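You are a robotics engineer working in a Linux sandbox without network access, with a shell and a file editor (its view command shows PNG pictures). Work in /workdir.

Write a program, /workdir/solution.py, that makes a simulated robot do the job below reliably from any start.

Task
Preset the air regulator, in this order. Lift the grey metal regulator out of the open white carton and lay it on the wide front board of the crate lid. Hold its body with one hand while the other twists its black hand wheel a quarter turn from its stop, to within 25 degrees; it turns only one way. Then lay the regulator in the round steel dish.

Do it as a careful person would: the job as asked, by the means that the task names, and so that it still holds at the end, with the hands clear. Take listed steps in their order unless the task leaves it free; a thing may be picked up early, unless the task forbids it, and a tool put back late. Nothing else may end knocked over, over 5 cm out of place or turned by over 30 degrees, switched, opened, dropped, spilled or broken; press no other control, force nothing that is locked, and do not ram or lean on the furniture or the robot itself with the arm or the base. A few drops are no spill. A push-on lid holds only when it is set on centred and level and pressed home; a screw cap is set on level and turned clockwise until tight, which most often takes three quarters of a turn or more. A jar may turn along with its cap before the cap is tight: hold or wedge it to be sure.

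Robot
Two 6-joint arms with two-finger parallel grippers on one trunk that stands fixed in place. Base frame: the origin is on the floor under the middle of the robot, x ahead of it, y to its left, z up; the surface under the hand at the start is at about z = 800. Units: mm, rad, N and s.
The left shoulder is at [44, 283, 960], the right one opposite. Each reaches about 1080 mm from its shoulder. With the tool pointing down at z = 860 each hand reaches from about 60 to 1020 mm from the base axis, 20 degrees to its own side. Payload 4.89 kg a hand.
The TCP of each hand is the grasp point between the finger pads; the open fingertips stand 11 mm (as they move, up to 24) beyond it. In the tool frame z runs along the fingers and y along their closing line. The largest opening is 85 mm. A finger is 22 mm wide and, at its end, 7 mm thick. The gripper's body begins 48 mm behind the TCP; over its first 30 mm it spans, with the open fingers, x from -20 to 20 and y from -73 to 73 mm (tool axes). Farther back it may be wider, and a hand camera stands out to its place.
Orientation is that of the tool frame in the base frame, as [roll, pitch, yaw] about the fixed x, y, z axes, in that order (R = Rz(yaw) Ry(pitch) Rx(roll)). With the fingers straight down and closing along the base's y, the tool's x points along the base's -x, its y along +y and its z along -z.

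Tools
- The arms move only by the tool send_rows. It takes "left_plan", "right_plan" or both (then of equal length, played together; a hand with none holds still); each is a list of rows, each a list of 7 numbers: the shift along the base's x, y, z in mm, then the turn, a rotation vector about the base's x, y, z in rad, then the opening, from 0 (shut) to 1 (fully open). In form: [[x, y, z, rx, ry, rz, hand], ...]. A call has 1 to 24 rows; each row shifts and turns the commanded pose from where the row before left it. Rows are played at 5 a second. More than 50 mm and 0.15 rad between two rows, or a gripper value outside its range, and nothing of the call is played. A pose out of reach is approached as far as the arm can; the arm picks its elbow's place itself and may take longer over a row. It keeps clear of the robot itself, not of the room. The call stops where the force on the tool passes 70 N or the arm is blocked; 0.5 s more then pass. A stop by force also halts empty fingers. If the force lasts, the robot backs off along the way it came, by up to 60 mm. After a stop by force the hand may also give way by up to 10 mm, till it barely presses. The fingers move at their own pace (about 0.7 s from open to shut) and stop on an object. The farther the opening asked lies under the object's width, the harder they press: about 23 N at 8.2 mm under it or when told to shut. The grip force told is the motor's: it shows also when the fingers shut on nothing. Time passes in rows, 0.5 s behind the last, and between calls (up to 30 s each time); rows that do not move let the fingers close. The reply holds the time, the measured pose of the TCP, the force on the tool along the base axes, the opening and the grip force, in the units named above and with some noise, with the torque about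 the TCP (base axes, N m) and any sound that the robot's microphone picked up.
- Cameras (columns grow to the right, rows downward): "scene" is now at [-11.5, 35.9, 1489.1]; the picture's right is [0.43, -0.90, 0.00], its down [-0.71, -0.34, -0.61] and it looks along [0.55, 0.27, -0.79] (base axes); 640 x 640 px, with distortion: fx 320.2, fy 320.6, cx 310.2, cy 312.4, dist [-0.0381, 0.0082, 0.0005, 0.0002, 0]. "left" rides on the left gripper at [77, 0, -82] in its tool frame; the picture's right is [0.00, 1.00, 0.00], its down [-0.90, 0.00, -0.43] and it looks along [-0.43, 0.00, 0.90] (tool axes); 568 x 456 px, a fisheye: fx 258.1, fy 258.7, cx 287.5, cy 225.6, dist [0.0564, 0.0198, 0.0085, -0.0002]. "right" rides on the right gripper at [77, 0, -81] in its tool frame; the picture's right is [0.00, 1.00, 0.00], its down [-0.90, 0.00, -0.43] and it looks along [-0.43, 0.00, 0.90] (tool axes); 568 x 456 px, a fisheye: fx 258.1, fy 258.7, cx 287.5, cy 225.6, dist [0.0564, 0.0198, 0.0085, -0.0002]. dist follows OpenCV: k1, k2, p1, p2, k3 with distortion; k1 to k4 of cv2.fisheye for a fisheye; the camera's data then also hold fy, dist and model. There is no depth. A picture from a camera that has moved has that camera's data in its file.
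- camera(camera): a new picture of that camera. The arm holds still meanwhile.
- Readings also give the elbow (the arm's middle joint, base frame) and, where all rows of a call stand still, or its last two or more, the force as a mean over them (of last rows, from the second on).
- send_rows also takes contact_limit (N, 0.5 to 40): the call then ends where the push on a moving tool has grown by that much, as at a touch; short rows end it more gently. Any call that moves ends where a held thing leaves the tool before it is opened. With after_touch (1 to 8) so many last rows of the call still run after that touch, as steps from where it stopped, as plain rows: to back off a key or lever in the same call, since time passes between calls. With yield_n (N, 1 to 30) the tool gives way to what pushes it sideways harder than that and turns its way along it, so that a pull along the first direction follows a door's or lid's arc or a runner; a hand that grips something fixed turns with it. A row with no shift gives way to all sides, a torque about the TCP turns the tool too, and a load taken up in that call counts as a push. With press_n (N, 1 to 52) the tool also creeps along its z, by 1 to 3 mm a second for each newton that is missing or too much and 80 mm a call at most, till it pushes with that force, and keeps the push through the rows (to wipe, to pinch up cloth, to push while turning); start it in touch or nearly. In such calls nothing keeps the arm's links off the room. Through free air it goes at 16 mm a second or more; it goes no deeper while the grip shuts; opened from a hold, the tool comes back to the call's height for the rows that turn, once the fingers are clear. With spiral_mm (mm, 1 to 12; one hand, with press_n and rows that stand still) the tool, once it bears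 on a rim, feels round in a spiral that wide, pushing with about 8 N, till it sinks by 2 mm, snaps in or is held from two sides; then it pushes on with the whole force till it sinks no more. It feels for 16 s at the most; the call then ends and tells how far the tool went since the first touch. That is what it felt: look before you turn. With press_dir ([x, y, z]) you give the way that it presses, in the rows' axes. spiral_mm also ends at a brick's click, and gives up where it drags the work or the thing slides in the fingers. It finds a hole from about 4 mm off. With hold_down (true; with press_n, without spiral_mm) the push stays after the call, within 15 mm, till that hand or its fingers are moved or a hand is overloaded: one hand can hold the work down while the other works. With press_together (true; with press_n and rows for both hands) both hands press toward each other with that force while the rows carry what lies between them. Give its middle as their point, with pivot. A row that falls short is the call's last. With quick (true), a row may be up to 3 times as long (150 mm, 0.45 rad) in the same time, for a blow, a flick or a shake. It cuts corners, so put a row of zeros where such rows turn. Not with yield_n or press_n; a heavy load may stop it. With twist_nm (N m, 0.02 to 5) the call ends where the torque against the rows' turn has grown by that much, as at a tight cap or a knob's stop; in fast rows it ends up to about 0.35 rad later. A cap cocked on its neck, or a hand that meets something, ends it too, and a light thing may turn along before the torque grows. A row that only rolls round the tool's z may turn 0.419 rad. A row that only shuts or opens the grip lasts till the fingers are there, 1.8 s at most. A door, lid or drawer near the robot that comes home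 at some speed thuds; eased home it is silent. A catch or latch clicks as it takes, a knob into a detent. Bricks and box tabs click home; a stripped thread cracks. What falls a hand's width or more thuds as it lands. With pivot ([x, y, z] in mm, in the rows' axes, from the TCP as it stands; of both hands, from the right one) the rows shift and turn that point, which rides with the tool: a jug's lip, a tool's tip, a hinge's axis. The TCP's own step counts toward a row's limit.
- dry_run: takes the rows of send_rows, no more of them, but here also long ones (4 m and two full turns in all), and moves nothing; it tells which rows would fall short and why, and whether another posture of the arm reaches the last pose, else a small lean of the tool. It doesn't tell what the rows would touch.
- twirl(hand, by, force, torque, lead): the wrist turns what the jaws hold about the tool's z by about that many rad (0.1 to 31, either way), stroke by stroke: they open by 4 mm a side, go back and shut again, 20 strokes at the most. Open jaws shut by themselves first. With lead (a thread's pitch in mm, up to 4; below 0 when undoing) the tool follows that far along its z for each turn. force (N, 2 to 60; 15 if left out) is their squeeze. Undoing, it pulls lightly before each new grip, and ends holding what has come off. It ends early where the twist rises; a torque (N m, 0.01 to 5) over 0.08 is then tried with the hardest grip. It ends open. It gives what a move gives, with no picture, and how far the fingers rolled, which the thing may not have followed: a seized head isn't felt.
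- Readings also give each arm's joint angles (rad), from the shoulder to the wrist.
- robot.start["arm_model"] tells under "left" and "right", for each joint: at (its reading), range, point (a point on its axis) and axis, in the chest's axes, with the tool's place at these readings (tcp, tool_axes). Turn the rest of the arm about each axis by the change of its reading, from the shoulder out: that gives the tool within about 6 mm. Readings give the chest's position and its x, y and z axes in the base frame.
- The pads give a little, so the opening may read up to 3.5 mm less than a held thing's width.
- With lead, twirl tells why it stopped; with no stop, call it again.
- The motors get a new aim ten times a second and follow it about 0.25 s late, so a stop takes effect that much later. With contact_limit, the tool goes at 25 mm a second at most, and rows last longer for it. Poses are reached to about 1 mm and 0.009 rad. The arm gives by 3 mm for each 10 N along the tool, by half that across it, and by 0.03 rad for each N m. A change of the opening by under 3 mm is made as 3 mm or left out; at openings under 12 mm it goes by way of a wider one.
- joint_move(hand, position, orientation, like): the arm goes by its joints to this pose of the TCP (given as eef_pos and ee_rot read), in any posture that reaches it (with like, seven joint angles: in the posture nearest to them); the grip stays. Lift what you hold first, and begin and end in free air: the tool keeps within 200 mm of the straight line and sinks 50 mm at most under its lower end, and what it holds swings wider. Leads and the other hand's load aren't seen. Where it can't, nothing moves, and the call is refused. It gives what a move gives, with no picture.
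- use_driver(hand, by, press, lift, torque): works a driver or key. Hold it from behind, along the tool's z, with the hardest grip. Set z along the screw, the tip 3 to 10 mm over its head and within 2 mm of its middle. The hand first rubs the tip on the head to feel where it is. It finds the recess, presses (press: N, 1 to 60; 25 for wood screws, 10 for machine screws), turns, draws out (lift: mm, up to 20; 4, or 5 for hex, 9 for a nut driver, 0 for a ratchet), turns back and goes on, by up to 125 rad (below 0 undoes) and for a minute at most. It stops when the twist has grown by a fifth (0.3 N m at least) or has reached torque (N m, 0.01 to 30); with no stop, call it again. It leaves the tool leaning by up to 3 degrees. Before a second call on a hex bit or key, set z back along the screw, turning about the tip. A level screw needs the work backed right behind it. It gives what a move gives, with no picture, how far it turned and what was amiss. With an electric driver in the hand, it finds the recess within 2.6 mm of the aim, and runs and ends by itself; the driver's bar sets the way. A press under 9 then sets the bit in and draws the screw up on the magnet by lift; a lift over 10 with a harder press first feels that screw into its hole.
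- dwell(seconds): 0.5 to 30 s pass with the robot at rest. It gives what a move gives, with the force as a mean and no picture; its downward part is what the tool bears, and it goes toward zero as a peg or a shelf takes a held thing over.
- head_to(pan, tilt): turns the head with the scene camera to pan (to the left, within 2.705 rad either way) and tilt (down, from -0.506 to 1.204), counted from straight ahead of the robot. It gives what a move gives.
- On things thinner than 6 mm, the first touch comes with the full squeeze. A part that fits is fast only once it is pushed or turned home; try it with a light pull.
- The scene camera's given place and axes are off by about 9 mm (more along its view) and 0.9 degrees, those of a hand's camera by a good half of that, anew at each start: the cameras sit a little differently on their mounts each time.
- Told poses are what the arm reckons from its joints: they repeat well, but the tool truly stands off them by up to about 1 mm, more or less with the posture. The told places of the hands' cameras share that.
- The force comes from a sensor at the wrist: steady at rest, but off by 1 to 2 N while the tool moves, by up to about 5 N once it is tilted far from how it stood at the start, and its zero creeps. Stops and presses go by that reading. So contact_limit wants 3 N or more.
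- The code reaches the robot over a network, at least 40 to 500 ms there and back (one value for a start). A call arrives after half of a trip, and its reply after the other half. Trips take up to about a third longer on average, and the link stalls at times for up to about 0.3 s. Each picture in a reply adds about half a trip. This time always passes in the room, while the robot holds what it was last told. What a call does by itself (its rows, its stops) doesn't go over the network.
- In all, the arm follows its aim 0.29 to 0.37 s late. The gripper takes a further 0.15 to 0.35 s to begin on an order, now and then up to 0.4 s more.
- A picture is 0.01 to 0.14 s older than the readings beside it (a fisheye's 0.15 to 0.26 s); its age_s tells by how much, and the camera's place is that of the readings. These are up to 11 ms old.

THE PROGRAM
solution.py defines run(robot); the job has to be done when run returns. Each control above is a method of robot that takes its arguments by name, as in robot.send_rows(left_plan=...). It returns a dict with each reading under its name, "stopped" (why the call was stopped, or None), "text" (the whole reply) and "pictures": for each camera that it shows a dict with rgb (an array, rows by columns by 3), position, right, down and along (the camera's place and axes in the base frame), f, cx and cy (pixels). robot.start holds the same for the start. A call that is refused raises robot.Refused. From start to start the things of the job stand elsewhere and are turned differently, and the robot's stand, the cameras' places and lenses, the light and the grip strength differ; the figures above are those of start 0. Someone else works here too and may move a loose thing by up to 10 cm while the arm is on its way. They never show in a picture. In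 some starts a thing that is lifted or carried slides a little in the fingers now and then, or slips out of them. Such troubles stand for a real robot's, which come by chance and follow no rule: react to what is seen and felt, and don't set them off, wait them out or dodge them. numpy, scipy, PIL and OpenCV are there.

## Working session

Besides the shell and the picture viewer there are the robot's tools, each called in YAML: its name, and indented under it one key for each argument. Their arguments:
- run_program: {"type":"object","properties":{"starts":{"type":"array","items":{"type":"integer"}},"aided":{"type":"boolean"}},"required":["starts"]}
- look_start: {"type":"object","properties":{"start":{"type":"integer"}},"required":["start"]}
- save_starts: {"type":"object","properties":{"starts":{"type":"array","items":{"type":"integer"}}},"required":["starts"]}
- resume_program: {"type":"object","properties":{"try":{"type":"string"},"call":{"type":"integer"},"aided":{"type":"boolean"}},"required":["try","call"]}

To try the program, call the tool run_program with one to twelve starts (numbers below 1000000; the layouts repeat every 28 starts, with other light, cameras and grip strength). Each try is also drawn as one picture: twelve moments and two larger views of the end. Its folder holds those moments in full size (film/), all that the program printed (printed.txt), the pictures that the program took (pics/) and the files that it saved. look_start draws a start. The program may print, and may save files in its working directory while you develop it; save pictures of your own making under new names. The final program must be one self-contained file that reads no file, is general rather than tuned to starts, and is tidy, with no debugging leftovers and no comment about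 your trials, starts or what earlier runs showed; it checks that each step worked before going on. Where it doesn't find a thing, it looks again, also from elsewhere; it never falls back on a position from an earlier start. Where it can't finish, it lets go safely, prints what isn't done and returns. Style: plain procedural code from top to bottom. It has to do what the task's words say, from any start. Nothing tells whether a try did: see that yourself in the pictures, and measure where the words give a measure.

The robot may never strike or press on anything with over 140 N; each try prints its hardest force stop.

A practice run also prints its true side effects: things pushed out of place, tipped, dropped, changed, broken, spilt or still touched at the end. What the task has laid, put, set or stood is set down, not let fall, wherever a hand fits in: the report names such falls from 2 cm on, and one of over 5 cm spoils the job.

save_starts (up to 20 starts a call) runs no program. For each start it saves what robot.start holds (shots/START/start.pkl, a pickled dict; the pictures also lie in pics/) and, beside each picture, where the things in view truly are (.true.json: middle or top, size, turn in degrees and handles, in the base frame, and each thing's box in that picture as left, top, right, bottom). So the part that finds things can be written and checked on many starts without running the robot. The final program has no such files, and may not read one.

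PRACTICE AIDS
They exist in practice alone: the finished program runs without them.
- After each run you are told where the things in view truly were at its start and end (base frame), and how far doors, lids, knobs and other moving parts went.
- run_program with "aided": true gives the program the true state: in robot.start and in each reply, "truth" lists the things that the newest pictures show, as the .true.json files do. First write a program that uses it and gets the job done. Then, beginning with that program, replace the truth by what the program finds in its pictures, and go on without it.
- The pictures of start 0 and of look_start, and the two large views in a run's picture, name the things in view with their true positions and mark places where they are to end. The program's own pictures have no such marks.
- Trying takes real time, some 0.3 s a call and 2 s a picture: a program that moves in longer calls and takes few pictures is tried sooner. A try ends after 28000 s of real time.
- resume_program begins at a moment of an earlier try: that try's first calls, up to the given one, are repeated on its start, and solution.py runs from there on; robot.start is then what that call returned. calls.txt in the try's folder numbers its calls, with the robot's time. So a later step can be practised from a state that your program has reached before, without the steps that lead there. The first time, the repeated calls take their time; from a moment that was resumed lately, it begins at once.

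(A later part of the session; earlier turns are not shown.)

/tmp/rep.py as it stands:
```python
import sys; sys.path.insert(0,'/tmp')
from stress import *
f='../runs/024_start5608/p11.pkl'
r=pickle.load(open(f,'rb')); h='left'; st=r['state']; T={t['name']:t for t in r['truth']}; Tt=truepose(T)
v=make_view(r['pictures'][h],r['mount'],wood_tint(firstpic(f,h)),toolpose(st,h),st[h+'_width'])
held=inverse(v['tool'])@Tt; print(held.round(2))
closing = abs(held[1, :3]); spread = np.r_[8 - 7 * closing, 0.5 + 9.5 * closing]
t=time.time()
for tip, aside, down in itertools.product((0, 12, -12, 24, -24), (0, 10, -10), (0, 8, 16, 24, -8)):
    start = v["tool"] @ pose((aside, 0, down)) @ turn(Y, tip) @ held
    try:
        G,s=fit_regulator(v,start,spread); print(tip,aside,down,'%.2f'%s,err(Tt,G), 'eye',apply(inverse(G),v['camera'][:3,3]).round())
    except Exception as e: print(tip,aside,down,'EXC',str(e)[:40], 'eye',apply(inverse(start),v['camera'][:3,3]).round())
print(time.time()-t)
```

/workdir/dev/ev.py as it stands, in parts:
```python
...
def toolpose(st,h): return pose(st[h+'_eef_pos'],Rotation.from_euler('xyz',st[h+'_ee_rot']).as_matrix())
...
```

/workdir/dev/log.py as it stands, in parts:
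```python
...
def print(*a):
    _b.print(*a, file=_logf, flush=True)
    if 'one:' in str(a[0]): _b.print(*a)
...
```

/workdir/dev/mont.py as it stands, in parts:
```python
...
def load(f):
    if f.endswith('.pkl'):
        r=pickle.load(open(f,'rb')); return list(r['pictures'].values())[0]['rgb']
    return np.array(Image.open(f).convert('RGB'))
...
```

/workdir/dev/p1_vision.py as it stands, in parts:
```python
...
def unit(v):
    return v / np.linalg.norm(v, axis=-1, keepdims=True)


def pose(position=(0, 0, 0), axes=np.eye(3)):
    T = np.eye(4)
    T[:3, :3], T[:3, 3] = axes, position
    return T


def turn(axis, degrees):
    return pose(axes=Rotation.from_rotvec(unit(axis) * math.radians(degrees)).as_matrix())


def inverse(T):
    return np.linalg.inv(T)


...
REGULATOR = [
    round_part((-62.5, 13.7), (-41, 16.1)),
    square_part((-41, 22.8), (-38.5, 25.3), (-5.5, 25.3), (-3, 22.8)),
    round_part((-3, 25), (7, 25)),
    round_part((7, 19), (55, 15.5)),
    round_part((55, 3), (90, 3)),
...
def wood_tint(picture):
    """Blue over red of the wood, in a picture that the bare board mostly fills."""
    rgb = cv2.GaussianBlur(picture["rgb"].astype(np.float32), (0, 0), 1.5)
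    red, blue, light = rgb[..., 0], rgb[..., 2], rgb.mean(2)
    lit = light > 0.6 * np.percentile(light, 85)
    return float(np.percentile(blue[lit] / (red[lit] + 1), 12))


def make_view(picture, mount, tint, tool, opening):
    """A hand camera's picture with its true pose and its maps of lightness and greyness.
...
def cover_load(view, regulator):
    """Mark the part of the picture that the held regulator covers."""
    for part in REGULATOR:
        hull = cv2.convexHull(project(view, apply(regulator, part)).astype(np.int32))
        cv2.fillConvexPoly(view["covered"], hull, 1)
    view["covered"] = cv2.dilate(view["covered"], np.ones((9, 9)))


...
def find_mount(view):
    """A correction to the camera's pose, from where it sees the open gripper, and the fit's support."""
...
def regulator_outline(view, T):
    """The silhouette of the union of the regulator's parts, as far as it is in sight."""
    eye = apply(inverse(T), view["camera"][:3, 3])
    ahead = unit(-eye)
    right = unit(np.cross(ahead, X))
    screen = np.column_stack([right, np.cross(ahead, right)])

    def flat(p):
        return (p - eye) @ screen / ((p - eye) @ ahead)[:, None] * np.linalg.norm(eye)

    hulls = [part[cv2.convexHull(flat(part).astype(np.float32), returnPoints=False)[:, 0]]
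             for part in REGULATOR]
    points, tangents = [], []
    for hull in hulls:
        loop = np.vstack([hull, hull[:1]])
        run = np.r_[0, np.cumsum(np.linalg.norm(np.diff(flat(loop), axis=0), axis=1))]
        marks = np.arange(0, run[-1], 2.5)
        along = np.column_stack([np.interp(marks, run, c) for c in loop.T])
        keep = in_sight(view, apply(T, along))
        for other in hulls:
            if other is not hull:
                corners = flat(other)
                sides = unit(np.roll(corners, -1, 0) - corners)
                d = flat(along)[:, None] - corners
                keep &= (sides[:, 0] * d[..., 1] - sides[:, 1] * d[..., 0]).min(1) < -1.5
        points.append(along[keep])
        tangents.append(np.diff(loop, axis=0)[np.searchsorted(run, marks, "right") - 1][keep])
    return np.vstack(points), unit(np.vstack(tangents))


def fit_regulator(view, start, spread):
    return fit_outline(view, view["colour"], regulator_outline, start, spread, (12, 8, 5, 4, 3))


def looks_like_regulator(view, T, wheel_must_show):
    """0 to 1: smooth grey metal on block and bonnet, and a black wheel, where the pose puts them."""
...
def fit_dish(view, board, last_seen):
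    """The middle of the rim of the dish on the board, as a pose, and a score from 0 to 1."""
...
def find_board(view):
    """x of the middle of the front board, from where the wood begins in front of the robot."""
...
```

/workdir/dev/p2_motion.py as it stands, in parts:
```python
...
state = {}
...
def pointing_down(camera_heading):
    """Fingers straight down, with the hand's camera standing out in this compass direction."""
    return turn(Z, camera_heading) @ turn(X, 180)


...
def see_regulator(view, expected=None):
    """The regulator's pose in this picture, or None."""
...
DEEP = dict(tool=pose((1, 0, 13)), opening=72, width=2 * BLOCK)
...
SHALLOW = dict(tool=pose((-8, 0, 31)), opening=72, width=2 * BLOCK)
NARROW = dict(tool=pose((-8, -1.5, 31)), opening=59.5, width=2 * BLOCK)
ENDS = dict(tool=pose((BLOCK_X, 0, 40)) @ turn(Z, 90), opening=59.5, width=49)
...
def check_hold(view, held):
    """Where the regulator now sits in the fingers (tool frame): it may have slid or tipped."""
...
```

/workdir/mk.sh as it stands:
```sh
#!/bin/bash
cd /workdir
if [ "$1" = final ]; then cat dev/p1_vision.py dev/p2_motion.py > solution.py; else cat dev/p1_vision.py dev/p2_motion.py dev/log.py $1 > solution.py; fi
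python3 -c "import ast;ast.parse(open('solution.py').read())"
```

```bash
cd /workdir/dev; python3 - <<'EOF'
p='p1_vision.py'; s=open(p).read()
a="""    ahead = unit(-eye)
    right = unit(np.cross(ahead, X))
"""
b="""    ahead = unit(-eye)
    if ((np.vstack(REGULATOR) - eye) @ ahead).min() < 10:       # it would touch the camera
        return np.empty((0, 3)), np.empty((0, 3))
    right = unit(np.cross(ahead, X))
"""
assert a in s; open(p,'w').write(s.replace(a,b))
EOF
python3 /tmp/rep.py | grep -E "EXC|^24 10|^0 0 0"
cat > /tmp/fuzz.py <<'EOF'
import sys; sys.path.insert(0,'/tmp')
from stress import *
import traceback, warnings
warnings.simplefilter('error')
def job2(a):
    f,seed=a; rng=np.random.default_rng(seed); r=pickle.load(open(f,'rb')); h=list(r['pictures'])[0]; st=r['state']
    p=dict(r['pictures'][h]); mode=rng.integers(8)
    if mode==0: p['rgb']=np.zeros_like(p['rgb'])
    if mode==1: p['rgb']=np.full_like(p['rgb'],255)
    if mode==2: p['rgb']=rng.integers(0,256,p['rgb'].shape).astype(np.uint8)
    if mode==3: p['rgb']=p['rgb'][::-1].copy()
    out=[]; S['all']=[]; state['board']=465.
    def t(name,fn):
        try: fn()
        except Exception as e: out.append((name,int(mode),f[8:],traceback.format_exc().strip().split('\n')[-4:]))
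    V={}
    t('view',lambda: V.update(v=make_view(p,r['mount'],wood_tint(p if mode!=0 else r['pictures'][h]),toolpose(st,h),float(rng.choice([0,26,52,59.5,72,85])))))
    if not V: return out
    v=V['v']
    def rnd(s): return v['tool']@pose(rng.normal(0,s,3),Rotation.random(random_state=rng.integers(1e9)).as_matrix())
    for _ in range(12):
        G=rnd(rng.choice([30,100,300])); t('fit',lambda: looks_like_regulator(v,fit_regulator(v,G,(10,10,8,8,8,8))[0],bool(rng.integers(2))))
    g=[DEEP,SHALLOW,NARROW,ENDS][rng.integers(4)]; held=inverse(g['tool']@pointing_down(0)@turn(Z,180*rng.integers(2)))
    k=rng.integers(4)
    if k==0: t('hold',lambda: check_hold(v,held))
    if k==1: t('see',lambda: see_regulator(v,rnd(100)))
    if k==2: t('mount',lambda: find_mount(v)); t('board',lambda: find_board(v))
    if k==3: t('cover',lambda: cover_load(v,v['tool']@held)); t('dish',lambda: fit_dish(v,465.,pose((*rng.normal((465,-200),200),859))))
    return out
if __name__=='__main__':
    fs=sorted(glob.glob('../runs/0[12]*/p*.pkl')); rng=np.random.default_rng(int(sys.argv[1]))
    R=sum(Pool(2).map(job2,[(fs[rng.integers(len(fs))],int(rng.integers(1e9))) for _ in range(int(sys.argv[2]))],1),[])
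    import collections; C=collections.defaultdict(list)
    for r in R: C[(r[0],r[3][-1][:110])].append(r)
    for k,q in C.items(): print(k,len(q),'modes',sorted({x[1] for x in q}),q[0][2],q[0][3][:-1],'\n')
    print('done',len(R))
EOF
time timeout 560 python3 /tmp/fuzz.py 1 160
```

```text
0 0 0 0.58 [-2.4 -0.7 -0.6  0.  -1.3 -0. ] eye [82. -1. 83.]
24 10 0 0.00 [ 14.8   0.1   1.2   0.1 -24.    0.1] eye [91. -2. 50.]
24 10 8 0.29 [ 12.6   0.4  -9.2   0.3 -19.   -0.9] eye [92. -1. 67.]
24 10 16 0.32 [ 16.   -0.4 -12.9   0.1 -23.5  -0.4] eye [95. -1. 64.]
24 10 24 0.29 [ 10.2  -1.6 -20.2   0.  -19.3   0.3] eye [98. -1. 76.]
24 10 -8 0.00 [ 14.8   0.1   9.2   0.1 -24.    0.1] eye [88. -2. 43.]
('view', 'RuntimeWarning: invalid value encountered in divide') 18 modes [0] 011_start1/p09.pkl ['  File "/workdir/dev/p1_vision.py", line 120, in make_view', '    light, grey = light / level, np.float32((blue / tint - red) / (0.33 * (red + 0.1 * level)))', '                  ~~~~~~^~~~~~~'] 

done 18Exception ignored in: <_io.FileIO name='../runs/014_start42/p12.pkl' mode='rb' closefd=True>
Traceback (most recent call last):
  File "/tmp/fuzz.py", line 6, in job2
    f,seed=a; rng=np.random.default_rng(seed); r=pickle.load(open(f,'rb')); h=list(r['pictures'])[0]; st=r['state']
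ResourceWarning: unclosed file <_io.BufferedReader name='../runs/014_start42/p12.pkl'>
Exception ignored in: <_io.FileIO name='../runs/018_start452/p04.pkl' mode='rb' closefd=True>
Traceback (most recent call last):
  File "/tmp/fuzz.py", line 6, in job2
    f,seed=a; rng=np.random.default_rng(seed); r=pickle.load(open(f,'rb')); h=list(r['pictures'])[0]; st=r['state']
ResourceWarning: unclosed file <_io.BufferedReader name='../runs/018_start452/p04.pkl'>
Exception ignored in: <_io.FileIO name='../runs/010_start7/p02.pkl' mode='rb' closefd=True>
Traceback (most recent call last):
  File "/tmp/fuzz.py", line 6, in job2
    f,seed=a; rng=np.random.default_rng(seed); r=pickle.load(open(f,'rb')); h=list(r['pictures'])[0]; st=r['state']
ResourceWarning: unclosed file <_io.BufferedReader name='../runs/010_start7/p02.pkl'>
Exception ignored in: <_io.FileIO name='../runs/018_start904/p07.pkl' mode='rb' closefd=True>
Traceback (most recent call last):
  File "/tmp/fuzz.py", line 6, in job2
    f,seed=a; rng=np.random.default_rng(seed); r=pickle.load(open(f,'rb')); h=list(r['pictures'])[0]; st=r['state']
ResourceWarning: unclosed file <_io.BufferedReader name='../runs/018_start904/p07.pkl'>
Exception ignored in: <_io.FileIO name='../runs/013_start11/p07.pkl' mode='rb' closefd=True>
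Traceback (most recent call last):
  File "/tmp/fuzz.py", line 6, in job2
    f,seed=a; rng=np.random.default_rng(seed); r=pickle.load(open(f,'rb')); h=list(r['pictures'])[0]; st=r['state']
ResourceWarning: unclosed file <_io.BufferedReader name='../runs/013_start11/p07.pkl'>
Exception ignored in: <_io.FileIO name='../runs/023_start2809/p19.pkl' mode='rb' closefd=True>
Traceback (most recent call last):
  File "/tmp/fuzz.py", line 6, in job2
    f,seed=a; rng=np.random.default_rng(seed); r=pickle.load(open(f,'rb')); h=list(r['pictures'])[0]; st=r['state']
ResourceWarning: unclosed file <_io.BufferedReader name='../runs/023_start2809/p19.pkl'>
Exception ignored in: <_io.FileIO name='../runs/013_start14/p06.pkl' mode='rb' closefd=True>
Traceback (most recent call last):
  File "/tmp/fuzz.py", line 6, in job2
    f,seed=a; rng=np.random.default_rng(seed); r=pickle.load(open(f,'rb')); h=list(r['pictures'])[0]; st=r['state']
ResourceWarning: unclosed file <_io.BufferedReader name='../runs/013_start14/p06.pkl'>
Exception ignored in: <_io.FileIO name='../runs/013_start11/p14.pkl' mode='rb' closefd=True>
Traceback (most recent call last):
  File "/tmp/fuzz.py", line 6, in job2
    f,seed=a; rng=np.random.default_rng(seed); r=pickle.load(open(f,'rb')); h=list(r['pictures'])[0]; st=r['state']
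ResourceWarning: unclosed file <_io.BufferedReader name='../runs/013_start11/p14.pkl'>
Exception ignored in: <_io.FileIO name='../runs/017_start46/p03.pkl' mode='rb' closefd=True>
Traceback (most recent call last):
  File "/tmp/fuzz.py", line 6, in job2
    f,seed=a; rng=np.random.default_rng(seed); r=pickle.load(open(f,'rb')); h=list(r['pictures'])[0]; st=r['state']
ResourceWarning: unclosed file <_io.BufferedReader name='../runs/017_start46/p03.pkl'>
Exception ignored in: <_io.FileIO name='../runs/011_start1/p09.pkl' mode='rb' closefd=True>
Traceback (most recent call last):
  File "/tmp/fuzz.py", line 6, in job2
    f,seed=a; rng=np.random.default_rng(seed); r=pickle.load(open(f,'rb')); h=list(r['pictures'])[0]; st=r['state']
ResourceWarning: unclosed file <_io.BufferedReader name='../runs/011_start1/p09.pkl'>
Exception ignored in: <_io.FileIO name='../runs/023_start2809/p16.pkl' mode='rb' closefd=True>
Traceback (most recent call last):
  File "/tmp/fuzz.py", line 6, in job2
    f,seed=a; rng=np.random.default_rng(seed); r=pickle.load(open(f,'rb')); h=list(r['pictures'])[0]; st=r['state']
ResourceWarning: unclosed file <_io.BufferedReader name='../runs/023_start2809/p16.pkl'>
Exception ignored in: <_io.FileIO name='../runs/023_start1243/p10.pkl' mode='rb' closefd=True>
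Traceback (most recent call last):
  File "/tmp/fuzz.py", line 6, in job2
    f,seed=a; rng=np.random.default_rng(seed); r=pickle.load(open(f,'rb')); h=list(r['pictures'])[0]; st=r['state']
ResourceWarning: unclosed file <_io.BufferedReader name='../runs/023_start1243/p10.pkl'>
Exception ignored in: <_io.FileIO name='../runs/013_start18/p13.pkl' mode='rb' closefd=True>
Traceback (most recent call last):
  File "/tmp/fuzz.py", line 6, in job2
    f,seed=a; rng=np.random.default_rng(seed); r=pickle.load(open(f,'rb')); h=list(r['pictures'])[0]; st=r['state']
ResourceWarning: unclosed file <_io.BufferedReader name='../runs/013_start18/p13.pkl'>
Exception ignored in: <_io.FileIO name='../runs/018_start565/p12.pkl' mode='rb' closefd=True>
Traceback (most recent call last):
  File "/tmp/fuzz.py", line 6, in job2
    f,seed=a; rng=np.random.default_rng(seed); r=pickle.load(open(f,'rb')); h=list(r['pictures'])[0]; st=r['state']
ResourceWarning: unclosed file <_io.BufferedReader name='../runs/018_start565/p12.pkl'>
Exception ignored in: <_io.FileIO name='../runs/013_start15/p05.pkl' mode='rb' closefd=True>
Traceback (most recent call last):
  File "/tmp/fuzz.py", line 6, in job2
    f,seed=a; rng=np.random.default_rng(seed); r=pickle.load(open(f,'rb')); h=list(r['pictures'])[0]; st=r['state']
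ResourceWarning: unclosed file <_io.BufferedReader name='../runs/013_start15/p05.pkl'>
Exception ignored in: <_io.FileIO name='../runs/014_start41/p11.pkl' mode='rb' closefd=True>
Traceback (most recent call last):
  File "/tmp/fuzz.py", line 6, in job2
    f,seed=a; rng=np.random.default_rng(seed); r=pickle.load(open(f,'rb')); h=list(r['pictures'])[0]; st=r['state']
ResourceWarning: unclosed file <_io.BufferedReader name='../runs/014_start41/p11.pkl'>
Exception ignored in: <_io.FileIO name='../runs/011_start17/p17.pkl' mode='rb' closefd=True>
Traceback (most recent call last):
  File "/tmp/fuzz.py", line 6, in job2
    f,seed=a; rng=np.random.default_rng(seed); r=pickle.load(open(f,'rb')); h=list(r['pictures'])[0]; st=r['state']
ResourceWarning: unclosed file <_io.BufferedReader name='../runs/011_start17/p17.pkl'>
Exception ignored in: <_io.FileIO name='../runs/014_start29/p16.pkl' mode='rb' closefd=True>
Traceback (most recent call last):
  File "/tmp/fuzz.py", line 6, in job2
    f,seed=a; rng=np.random.default_rng(seed); r=pickle.load(open(f,'rb')); h=list(r['pictures'])[0]; st=r['state']
ResourceWarning: unclosed file <_io.BufferedReader name='../runs/014_start29/p16.pkl'>
Exception ignored in: <_io.FileIO name='../runs/011_start8/p16.pkl' mode='rb' closefd=True>
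Traceback (most recent call last):
  File "/tmp/fuzz.py", line 6, in job2
    f,seed=a; rng=np.random.default_rng(seed); r=pickle.load(open(f,'rb')); h=list(r['pictures'])[0]; st=r['state']
ResourceWarning: unclosed file <_io.BufferedReader name='../runs/011_start8/p16.pkl'>
Exception ignored in: <_io.FileIO name='../runs/013_start11/p19.pkl' mode='rb' closefd=True>
Traceback (most recent call last):
  File "/tmp/fuzz.py", line 6, in job2
    f,seed=a; rng=np.random.default_rng(seed); r=pickle.load(open(f,'rb')); h=list(r['pictures'])[0]; st=r['state']
ResourceWarning: unclosed file <_io.BufferedReader name='../runs/013_start11/p19.pkl'>
Exception ignored in: <_io.FileIO name='../runs/018_start339/p18.pkl' mode='rb' closefd=True>
Traceback (most recent call last):
  File "/tmp/fuzz.py", line 6, in job2
    f,seed=a; rng=np.random.default_rng(seed); r=pickle.load(open(f,'rb')); h=list(r['pictures'])[0]; st=r['state']
ResourceWarning: unclosed file <_io.BufferedReader name='../runs/018_start339/p18.pkl'>
Exception ignored in: <_io.FileIO name='../runs/013_start14/p13.pkl' mode='rb' closefd=True>
Traceback (most recent call last):
  File "/tmp/fuzz.py", line 6, in job2
    f,seed=a; rng=np.random.default_rng(seed); r=pickle.load(open(f,'rb')); h=list(r['pictures'])[0]; st=r['state']
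ResourceWarning: unclosed file <_io.BufferedReader name='../runs/013_start14/p13.pkl'>
Exception ignored in: <_io.FileIO name='../runs/014_start44/p06.pkl' mode='rb' closefd=True>
Traceback (most recent call last):
  File "/tmp/fuzz.py", line 6, in job2
    f,seed=a; rng=np.random.default_rng(seed); r=pickle.load(open(f,'rb')); h=list(r['pictures'])[0]; st=r['state']
ResourceWarning: unclosed file <_io.BufferedReader name='../runs/014_start44/p06.pkl'>
Exception ignored in: <_io.FileIO name='../runs/024_start5608/p05.pkl' mode='rb' closefd=True>
Traceback (most recent call last):
  File "/tmp/fuzz.py", line 6, in job2
    f,seed=a; rng=np.random.default_rng(seed); r=pickle.load(open(f,'rb')); h=list(r['pictures'])[0]; st=r['state']
ResourceWarning: unclosed file <_io.BufferedReader name='../runs/024_start5608/p05.pkl'>
Exception ignored in: <_io.FileIO name='../runs/024_start280019/p15.pkl' mode='rb' closefd=True>
Traceback (most recent call last):
  File "/tmp/fuzz.py", line 6, in job2
    f,seed=a; rng=np.random.default_rng(seed); r=pickle.load(open(f,'rb')); h=list(r['pictures'])[0]; st=r['state']
ResourceWarning: unclosed file <_io.BufferedReader name='../runs/024_start280019/p15.pkl'>
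Exception ignored in: <_io.FileIO name='../runs/018_start226/p05.pkl' mode='rb' closefd=True>
Traceback (most recent call last):
  File "/tmp/fuzz.py", line 6, in job2
    f,seed=a; rng=np.random.default_rng(seed); r=pickle.load(open(f,'rb')); h=list(r['pictures'])[0]; st=r['state']
ResourceWarning: unclosed file <_io.BufferedReader name='../runs/018_start226/p05.pkl'>
Exception ignored in: <_io.FileIO name='../runs/017_start31/p03.pkl' mode='rb' closefd=True>
Traceback (most recent call last):
  File "/tmp/fuzz.py", line 6, in job2
    f,seed=a; rng=np.random.default_rng(seed); r=pickle.load(open(f,'rb')); h=list(r['pictures'])[0]; st=r['state']
ResourceWarning: unclosed file <_io.BufferedReader name='../runs/017_start31/p03.pkl'>
Exception ignored in: <_io.FileIO name='../runs/013_start14/p09.pkl' mode='rb' closefd=True>
Traceback (most recent call last):
  File "/tmp/fuzz.py", line 6, in job2
    f,seed=a; rng=np.random.default_rng(seed); r=pickle.load(open(f,'rb')); h=list(r['pictures'])[0]; st=r['state']
ResourceWarning: unclosed file <_io.BufferedReader name='../runs/013_start14/p09.pkl'>
Exception ignored in: <_io.FileIO name='../runs/011_start5/p01.pkl' mode='rb' closefd=True>
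Traceback (most recent call last):
  File "/tmp/fuzz.py", line 6, in job2
    f,seed=a; rng=np.random.default_rng(seed); r=pickle.load(open(f,'rb')); h=list(r['pictures'])[0]; st=r['state']
ResourceWarning: unclosed file <_io.BufferedReader name='../runs/011_start5/p01.pkl'>
Exception ignored in: <_io.FileIO name='../runs/024_start28014/p07.pkl' mode='rb' closefd=True>
Traceback (most recent call last):
  File "/tmp/fuzz.py", line 6, in job2
    f,seed=a; rng=np.random.default_rng(seed); r=pickle.load(open(f,'rb')); h=list(r['pictures'])[0]; st=r['state']
ResourceWarning: unclosed file <_io.BufferedReader name='../runs/024_start28014/p07.pkl'>
Exception ignored in: <_io.FileIO name='../runs/015_start29/p11.pkl' mode='rb' closefd=True>
Traceback (most recent call last):
  File "/tmp/fuzz.py", line 6, in job2
    f,seed=a; rng=np.random.default_rng(seed); r=pickle.load(open(f,'rb')); h=list(r['pictures'])[0]; st=r['state']
ResourceWarning: unclosed file <_io.BufferedReader name='../runs/015_start29/p11.pkl'>
Exception ignored in: <_io.FileIO name='../runs/011_start16/p11.pkl' mode='rb' closefd=True>
Traceback (most recent call last):
  File "/tmp/fuzz.py", line 6, in job2
    f,seed=a; rng=np.random.default_rng(seed); r=pickle.load(open(f,'rb')); h=list(r['pictures'])[0]; st=r['state']
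ResourceWarning: unclosed file <_io.BufferedReader name='../runs/011_start16/p11.pkl'>
Exception ignored in: <_io.FileIO name='../runs/017_start43/p03.pkl' mode='rb' closefd=True>
Traceback (most recent call last):
  File "/tmp/fuzz.py", line 6, in job2
    f,seed=a; rng=np.random.default_rng(seed); r=pickle.load(open(f,'rb')); h=list(r['pictures'])[0]; st=r['state']
ResourceWarning: unclosed file <_io.BufferedReader name='../runs/017_start43/p03.pkl'>
Exception ignored in: <_io.FileIO name='../runs/018_start565/p01.pkl' mode='rb' closefd=True>
Traceback (most recent call last):
  File "/tmp/fuzz.py", line 6, in job2
    f,seed=a; rng=np.random.default_rng(seed); r=pickle.load(open(f,'rb')); h=list(r['pictures'])[0]; st=r['state']
ResourceWarning: unclosed file <_io.BufferedReader name='../runs/018_start565/p01.pkl'>
Exception ignored in: <_io.FileIO name='../runs/017_start41/p05.pkl' mode='rb' closefd=True>
Traceback (most recent call last):
  File "/tmp/fuzz.py", line 6, in job2
    f,seed=a; rng=np.random.default_rng(seed); r=pickle.load(open(f,'rb')); h=list(r['pictures'])[0]; st=r['state']
ResourceWarning: unclosed file <_io.BufferedReader name='../runs/017_start41/p05.pkl'>
Exception ignored in: <_io.FileIO name='../runs/023_start5619/p08.pkl' mode='rb' closefd=True>
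Traceback (most recent call last):
  File "/tmp/fuzz.py", line 6, in job2
    f,seed=a; rng=np.random.default_rng(seed); r=pickle.load(open(f,'rb')); h=list(r['pictures'])[0]; st=r['state']
ResourceWarning: unclosed file <_io.BufferedReader name='../runs/023_start5619/p08.pkl'>
Exception ignored in: <_io.FileIO name='../runs/010_start7/p06.pkl' mode='rb' closefd=True>
Traceback (most recent call last):
  File "/tmp/fuzz.py", line 6, in job2
    f,seed=a; rng=np.random.default_rng(seed); r=pickle.load(open(f,'rb')); h=list(r['pictures'])[0]; st=r['state']
ResourceWarning: unclosed file <_io.BufferedReader name='../runs/010_start7/p06.pkl'>
Exception ignored in: <_io.FileIO name='../runs/017_start28/p05.pkl' mode='rb' closefd=True>
Traceback (most recent call last):
  File "/tmp/fuzz.py", line 6, in job2
    f,seed=a; rng=np.random.default_rng(seed); r=pickle.load(open(f,'rb')); h=list(r['pictures'])[0]; st=r['state']
ResourceWarning: unclosed file <_io.BufferedReader name='../runs/017_start28/p05.pkl'>
Exception ignored in: <_io.FileIO name='../runs/014_start41/p17.pkl' mode='rb' closefd=True>
Traceback (most recent call last):
  File "/tmp/fuzz.py", line 6, in job2
    f,seed=a; rng=np.random.default_rng(seed); r=pickle.load(open(f,'rb')); h=list(r['pictures'])[0]; st=r['state']
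ResourceWarning: unclosed file <_io.BufferedReader name='../runs/014_start41/p17.pkl'>
Exception ignored in: <_io.FileIO name='../runs/010_start8/p04.pkl' mode='rb' closefd=True>
Traceback (most recent call last):
  File "/tmp/fuzz.py", line 6, in job2
    f,seed=a; rng=np.random.default_rng(seed); r=pickle.load(open(f,'rb')); h=list(r['pictures'])[0]; st=r['state']
< truncated lines 200-611 >
...FileIO name='../runs/010_start7/p10.pkl' mode='rb' closefd=True>
Traceback (most recent call last):
  File "/tmp/fuzz.py", line 6, in job2
    f,seed=a; rng=np.random.default_rng(seed); r=pickle.load(open(f,'rb')); h=list(r['pictures'])[0]; st=r['state']
ResourceWarning: unclosed file <_io.BufferedReader name='../runs/010_start7/p10.pkl'>
Exception ignored in: <_io.FileIO name='../runs/014_start29/p20.pkl' mode='rb' closefd=True>
Traceback (most recent call last):
  File "/tmp/fuzz.py", line 6, in job2
    f,seed=a; rng=np.random.default_rng(seed); r=pickle.load(open(f,'rb')); h=list(r['pictures'])[0]; st=r['state']
ResourceWarning: unclosed file <_io.BufferedReader name='../runs/014_start29/p20.pkl'>
Exception ignored in: <_io.FileIO name='../runs/011_start6/p05.pkl' mode='rb' closefd=True>
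Traceback (most recent call last):
  File "/tmp/fuzz.py", line 6, in job2
    f,seed=a; rng=np.random.default_rng(seed); r=pickle.load(open(f,'rb')); h=list(r['pictures'])[0]; st=r['state']
ResourceWarning: unclosed file <_io.BufferedReader name='../runs/011_start6/p05.pkl'>
Exception ignored in: <_io.FileIO name='../runs/018_start1243/p07.pkl' mode='rb' closefd=True>
Traceback (most recent call last):
  File "/tmp/fuzz.py", line 6, in job2
    f,seed=a; rng=np.random.default_rng(seed); r=pickle.load(open(f,'rb')); h=list(r['pictures'])[0]; st=r['state']
ResourceWarning: unclosed file <_io.BufferedReader name='../runs/018_start1243/p07.pkl'>
Exception ignored in: <_io.FileIO name='../runs/023_start5619/p10.pkl' mode='rb' closefd=True>
Traceback (most recent call last):
  File "/tmp/fuzz.py", line 6, in job2
    f,seed=a; rng=np.random.default_rng(seed); r=pickle.load(open(f,'rb')); h=list(r['pictures'])[0]; st=r['state']
ResourceWarning: unclosed file <_io.BufferedReader name='../runs/023_start5619/p10.pkl'>
Exception ignored in: <_io.FileIO name='../runs/024_start28014/p08.pkl' mode='rb' closefd=True>
Traceback (most recent call last):
  File "/tmp/fuzz.py", line 6, in job2
    f,seed=a; rng=np.random.default_rng(seed); r=pickle.load(open(f,'rb')); h=list(r['pictures'])[0]; st=r['state']
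ResourceWarning: unclosed file <_io.BufferedReader name='../runs/024_start28014/p08.pkl'>
Exception ignored in: <_io.FileIO name='../runs/011_start2/p18.pkl' mode='rb' closefd=True>
Traceback (most recent call last):
  File "/tmp/fuzz.py", line 6, in job2
    f,seed=a; rng=np.random.default_rng(seed); r=pickle.load(open(f,'rb')); h=list(r['pictures'])[0]; st=r['state']
ResourceWarning: unclosed file <_io.BufferedReader name='../runs/011_start2/p18.pkl'>
Exception ignored in: <_io.FileIO name='../runs/018_start1130/p05.pkl' mode='rb' closefd=True>
Traceback (most recent call last):
  File "/tmp/fuzz.py", line 6, in job2
    f,seed=a; rng=np.random.default_rng(seed); r=pickle.load(open(f,'rb')); h=list(r['pictures'])[0]; st=r['state']
ResourceWarning: unclosed file <_io.BufferedReader name='../runs/018_start1130/p05.pkl'>
Exception ignored in: <_io.FileIO name='../runs/018_start1243/p05.pkl' mode='rb' closefd=True>
Traceback (most recent call last):
  File "/tmp/fuzz.py", line 6, in job2
    f,seed=a; rng=np.random.default_rng(seed); r=pickle.load(open(f,'rb')); h=list(r['pictures'])[0]; st=r['state']
ResourceWarning: unclosed file <_io.BufferedReader name='../runs/018_start1243/p05.pkl'>
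Exception ignored in: <_io.FileIO name='../runs/013_start19/p10.pkl' mode='rb' closefd=True>
Traceback (most recent call last):
  File "/tmp/fuzz.py", line 6, in job2
    f,seed=a; rng=np.random.default_rng(seed); r=pickle.load(open(f,'rb')); h=list(r['pictures'])[0]; st=r['state']
ResourceWarning: unclosed file <_io.BufferedReader name='../runs/013_start19/p10.pkl'>
Exception ignored in: <_io.FileIO name='../runs/024_start5608/p05.pkl' mode='rb' closefd=True>
Traceback (most recent call last):
  File "/tmp/fuzz.py", line 6, in job2
    f,seed=a; rng=np.random.default_rng(seed); r=pickle.load(open(f,'rb')); h=list(r['pictures'])[0]; st=r['state']
ResourceWarning: unclosed file <_io.BufferedReader name='../runs/024_start5608/p05.pkl'>
Exception ignored in: <_io.FileIO name='../runs/013_start3/p12.pkl' mode='rb' closefd=True>
Traceback (most recent call last):
  File "/tmp/fuzz.py", line 6, in job2
    f,seed=a; rng=np.random.default_rng(seed); r=pickle.load(open(f,'rb')); h=list(r['pictures'])[0]; st=r['state']
ResourceWarning: unclosed file <_io.BufferedReader name='../runs/013_start3/p12.pkl'>
Exception ignored in: <_io.FileIO name='../runs/017_start32/p10.pkl' mode='rb' closefd=True>
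Traceback (most recent call last):
  File "/tmp/fuzz.py", line 6, in job2
    f,seed=a; rng=np.random.default_rng(seed); r=pickle.load(open(f,'rb')); h=list(r['pictures'])[0]; st=r['state']
ResourceWarning: unclosed file <_io.BufferedReader name='../runs/017_start32/p10.pkl'>
Exception ignored in: <_io.FileIO name='../runs/011_start1/p12.pkl' mode='rb' closefd=True>
Traceback (most recent call last):
  File "/tmp/fuzz.py", line 6, in job2
    f,seed=a; rng=np.random.default_rng(seed); r=pickle.load(open(f,'rb')); h=list(r['pictures'])[0]; st=r['state']
ResourceWarning: unclosed file <_io.BufferedReader name='../runs/011_start1/p12.pkl'>
Exception ignored in: <_io.FileIO name='../runs/012_start12/p08.pkl' mode='rb' closefd=True>
Traceback (most recent call last):
  File "/tmp/fuzz.py", line 6, in job2
    f,seed=a; rng=np.random.default_rng(seed); r=pickle.load(open(f,'rb')); h=list(r['pictures'])[0]; st=r['state']
ResourceWarning: unclosed file <_io.BufferedReader name='../runs/012_start12/p08.pkl'>
Exception ignored in: <_io.FileIO name='../runs/023_start5619/p08.pkl' mode='rb' closefd=True>
Traceback (most recent call last):
  File "/tmp/fuzz.py", line 6, in job2
    f,seed=a; rng=np.random.default_rng(seed); r=pickle.load(open(f,'rb')); h=list(r['pictures'])[0]; st=r['state']
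ResourceWarning: unclosed file <_io.BufferedReader name='../runs/023_start5619/p08.pkl'>
Exception ignored in: <_io.FileIO name='../runs/013_start14/p07.pkl' mode='rb' closefd=True>
Traceback (most recent call last):
  File "/tmp/fuzz.py", line 6, in job2
    f,seed=a; rng=np.random.default_rng(seed); r=pickle.load(open(f,'rb')); h=list(r['pictures'])[0]; st=r['state']
ResourceWarning: unclosed file <_io.BufferedReader name='../runs/013_start14/p07.pkl'>
Exception ignored in: <_io.FileIO name='../runs/024_start280019/p12.pkl' mode='rb' closefd=True>
Traceback (most recent call last):
  File "/tmp/fuzz.py", line 6, in job2
    f,seed=a; rng=np.random.default_rng(seed); r=pickle.load(open(f,'rb')); h=list(r['pictures'])[0]; st=r['state']
ResourceWarning: unclosed file <_io.BufferedReader name='../runs/024_start280019/p12.pkl'>
Exception ignored in: <_io.FileIO name='../runs/023_start5603/p02.pkl' mode='rb' closefd=True>
Traceback (most recent call last):
  File "/tmp/fuzz.py", line 6, in job2
    f,seed=a; rng=np.random.default_rng(seed); r=pickle.load(open(f,'rb')); h=list(r['pictures'])[0]; st=r['state']
ResourceWarning: unclosed file <_io.BufferedReader name='../runs/023_start5603/p02.pkl'>
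Exception ignored in: <_io.FileIO name='../runs/018_start678/p06.pkl' mode='rb' closefd=True>
Traceback (most recent call last):
  File "/tmp/fuzz.py", line 6, in job2
    f,seed=a; rng=np.random.default_rng(seed); r=pickle.load(open(f,'rb')); h=list(r['pictures'])[0]; st=r['state']
ResourceWarning: unclosed file <_io.BufferedReader name='../runs/018_start678/p06.pkl'>
Exception ignored in: <_io.FileIO name='../runs/023_start5619/p02.pkl' mode='rb' closefd=True>
Traceback (most recent call last):
  File "/tmp/fuzz.py", line 6, in job2
    f,seed=a; rng=np.random.default_rng(seed); r=pickle.load(open(f,'rb')); h=list(r['pictures'])[0]; st=r['state']
ResourceWarning: unclosed file <_io.BufferedReader name='../runs/023_start5619/p02.pkl'>
Exception ignored in: <_io.FileIO name='../runs/011_start1/p12.pkl' mode='rb' closefd=True>
Traceback (most recent call last):
  File "/tmp/fuzz.py", line 6, in job2
    f,seed=a; rng=np.random.default_rng(seed); r=pickle.load(open(f,'rb')); h=list(r['pictures'])[0]; st=r['state']
ResourceWarning: unclosed file <_io.BufferedReader name='../runs/011_start1/p12.pkl'>
Exception ignored in: <_io.FileIO name='../runs/014_start44/p11.pkl' mode='rb' closefd=True>
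Traceback (most recent call last):
  File "/tmp/fuzz.py", line 6, in job2
    f,seed=a; rng=np.random.default_rng(seed); r=pickle.load(open(f,'rb')); h=list(r['pictures'])[0]; st=r['state']
ResourceWarning: unclosed file <_io.BufferedReader name='../runs/014_start44/p11.pkl'>
Exception ignored in: <_io.FileIO name='../runs/018_start226/p11.pkl' mode='rb' closefd=True>
Traceback (most recent call last):
  File "/tmp/fuzz.py", line 6, in job2
    f,seed=a; rng=np.random.default_rng(seed); r=pickle.load(open(f,'rb')); h=list(r['pictures'])[0]; st=r['state']
ResourceWarning: unclosed file <_io.BufferedReader name='../runs/018_start226/p11.pkl'>
Exception ignored in: <_io.FileIO name='../runs/017_start43/p16.pkl' mode='rb' closefd=True>
Traceback (most recent call last):
  File "/tmp/fuzz.py", line 6, in job2
    f,seed=a; rng=np.random.default_rng(seed); r=pickle.load(open(f,'rb')); h=list(r['pictures'])[0]; st=r['state']
ResourceWarning: unclosed file <_io.BufferedReader name='../runs/017_start43/p16.pkl'>
Exception ignored in: <_io.FileIO name='../runs/018_start678/p14.pkl' mode='rb' closefd=True>
Traceback (most recent call last):
  File "/tmp/fuzz.py", line 6, in job2
    f,seed=a; rng=np.random.default_rng(seed); r=pickle.load(open(f,'rb')); h=list(r['pictures'])[0]; st=r['state']
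ResourceWarning: unclosed file <_io.BufferedReader name='../runs/018_start678/p14.pkl'>
Exception ignored in: <_io.FileIO name='../runs/024_start28014/p06.pkl' mode='rb' closefd=True>
Traceback (most recent call last):
  File "/tmp/fuzz.py", line 6, in job2
    f,seed=a; rng=np.random.default_rng(seed); r=pickle.load(open(f,'rb')); h=list(r['pictures'])[0]; st=r['state']
ResourceWarning: unclosed file <_io.BufferedReader name='../runs/024_start28014/p06.pkl'>
Exception ignored in: <_io.FileIO name='../runs/018_start1130/p03.pkl' mode='rb' closefd=True>
Traceback (most recent call last):
  File "/tmp/fuzz.py", line 6, in job2
    f,seed=a; rng=np.random.default_rng(seed); r=pickle.load(open(f,'rb')); h=list(r['pictures'])[0]; st=r['state']
ResourceWarning: unclosed file <_io.BufferedReader name='../runs/018_start1130/p03.pkl'>
Exception ignored in: <_io.FileIO name='../runs/024_start2800/p02.pkl' mode='rb' closefd=True>
Traceback (most recent call last):
  File "/tmp/fuzz.py", line 6, in job2
    f,seed=a; rng=np.random.default_rng(seed); r=pickle.load(open(f,'rb')); h=list(r['pictures'])[0]; st=r['state']
ResourceWarning: unclosed file <_io.BufferedReader name='../runs/024_start2800/p02.pkl'>
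Exception ignored in: <_io.FileIO name='../runs/024_start280001/p07.pkl' mode='rb' closefd=True>
Traceback (most recent call last):
  File "/tmp/fuzz.py", line 6, in job2
    f,seed=a; rng=np.random.default_rng(seed); r=pickle.load(open(f,'rb')); h=list(r['pictures'])[0]; st=r['state']
ResourceWarning: unclosed file <_io.BufferedReader name='../runs/024_start280001/p07.pkl'>
Exception ignored in: <_io.FileIO name='../runs/011_start12/p05.pkl' mode='rb' closefd=True>
Traceback (most recent call last):
  File "/tmp/fuzz.py", line 6, in job2
    f,seed=a; rng=np.random.default_rng(seed); r=pickle.load(open(f,'rb')); h=list(r['pictures'])[0]; st=r['state']
ResourceWarning: unclosed file <_io.BufferedReader name='../runs/011_start12/p05.pkl'>
Exception ignored in: <_io.FileIO name='../runs/017_start37/p07.pkl' mode='rb' closefd=True>
Traceback (most recent call last):
  File "/tmp/fuzz.py", line 6, in job2
    f,seed=a; rng=np.random.default_rng(seed); r=pickle.load(open(f,'rb')); h=list(r['pictures'])[0]; st=r['state']
ResourceWarning: unclosed file <_io.BufferedReader name='../runs/017_start37/p07.pkl'>
Exception ignored in: <_io.FileIO name='../runs/024_start28014/p12.pkl' mode='rb' closefd=True>
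Traceback (most recent call last):
  File "/tmp/fuzz.py", line 6, in job2
    f,seed=a; rng=np.random.default_rng(seed); r=pickle.load(open(f,'rb')); h=list(r['pictures'])[0]; st=r['state']
ResourceWarning: unclosed file <_io.BufferedReader name='../runs/024_start28014/p12.pkl'>
Exception ignored in: <_io.FileIO name='../runs/010_start13/p11.pkl' mode='rb' closefd=True>
Traceback (most recent call last):
  File "/tmp/fuzz.py", line 6, in job2
    f,seed=a; rng=np.random.default_rng(seed); r=pickle.load(open(f,'rb')); h=list(r['pictures'])[0]; st=r['state']
ResourceWarning: unclosed file <_io.BufferedReader name='../runs/010_start13/p11.pkl'>
Exception ignored in: <_io.FileIO name='../runs/018_start791/p05.pkl' mode='rb' closefd=True>
Traceback (most recent call last):
  File "/tmp/fuzz.py", line 6, in job2
    f,seed=a; rng=np.random.default_rng(seed); r=pickle.load(open(f,'rb')); h=list(r['pictures'])[0]; st=r['state']
ResourceWarning: unclosed file <_io.BufferedReader name='../runs/018_start791/p05.pkl'>
Exception ignored in: <_io.FileIO name='../runs/017_start38/p12.pkl' mode='rb' closefd=True>
Traceback (most recent call last):
  File "/tmp/fuzz.py", line 6, in job2
    f,seed=a; rng=np.random.default_rng(seed); r=pickle.load(open(f,'rb')); h=list(r['pictures'])[0]; st=r['state']
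ResourceWarning: unclosed file <_io.BufferedReader name='../runs/017_start38/p12.pkl'>
Exception ignored in: <_io.FileIO name='../runs/017_start28/p10.pkl' mode='rb' closefd=True>
Traceback (most recent call last):
  File "/tmp/fuzz.py", line 6, in job2
    f,seed=a; rng=np.random.default_rng(seed); r=pickle.load(open(f,'rb')); h=list(r['pictures'])[0]; st=r['state']
ResourceWarning: unclosed file <_io.BufferedReader name='../runs/017_start28/p10.pkl'>
Exception ignored in: <_io.FileIO name='../runs/011_start2/p04.pkl' mode='rb' closefd=True>
Traceback (most recent call last):
  File "/tmp/fuzz.py", line 6, in job2
    f,seed=a; rng=np.random.default_rng(seed); r=pickle.load(open(f,'rb')); h=list(r['pictures'])[0]; st=r['state']
ResourceWarning: unclosed file <_io.BufferedReader name='../runs/011_start2/p04.pkl'>
Exception ignored in: <function Pool.__del__ at 0x7fd7e842a160>
Traceback (most recent call last):
ResourceWarning: unclosed running multiprocessing pool <multiprocessing.pool.Pool state=RUN pool_size=2>

real	3m58.066s
user	7m41.557s
sys	0m1.589s
```

```bash
cd /workdir; sed -i "s/warnings.simplefilter('error')/warnings.simplefilter('error',RuntimeWarning)/" /tmp/fuzz.py; grep -n "touch the camera" dev/p1_vision.py; ps aux | grep -c "[f]uzz.py"; ls runs | tail -14
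```

```text
292:    if ((np.vstack(REGULATOR) - eye) @ ahead).min() < 10:       # it would touch the camera
0
018_start791
018_start904
023_start1243
023_start2809
023_start2811
023_start5600
023_start5603
023_start5619
024_start2800
024_start280001
024_start280019
024_start28014
024_start5608
024_start5618
```

```bash
cd /workdir; ./mk.sh; python3 - <<'EOF'
import random
random.seed(7)
print([28*random.randrange(100,35000)+k for k in (0,2,3,4,5,6,7,10,12,13,15)])
print([28*random.randrange(100,35000)+k for k in (1,8,9,11,14,16,17,18,19,4,7,12)])
EOF
```

```text
[597016, 279610, 727303, 91396, 135721, 175510, 673827, 109238, 933952, 396773, 71611]
[160497, 798540, 770149, 130995, 444430, 169248, 781805, 111262, 229983, 412444, 116319, 730700]
```

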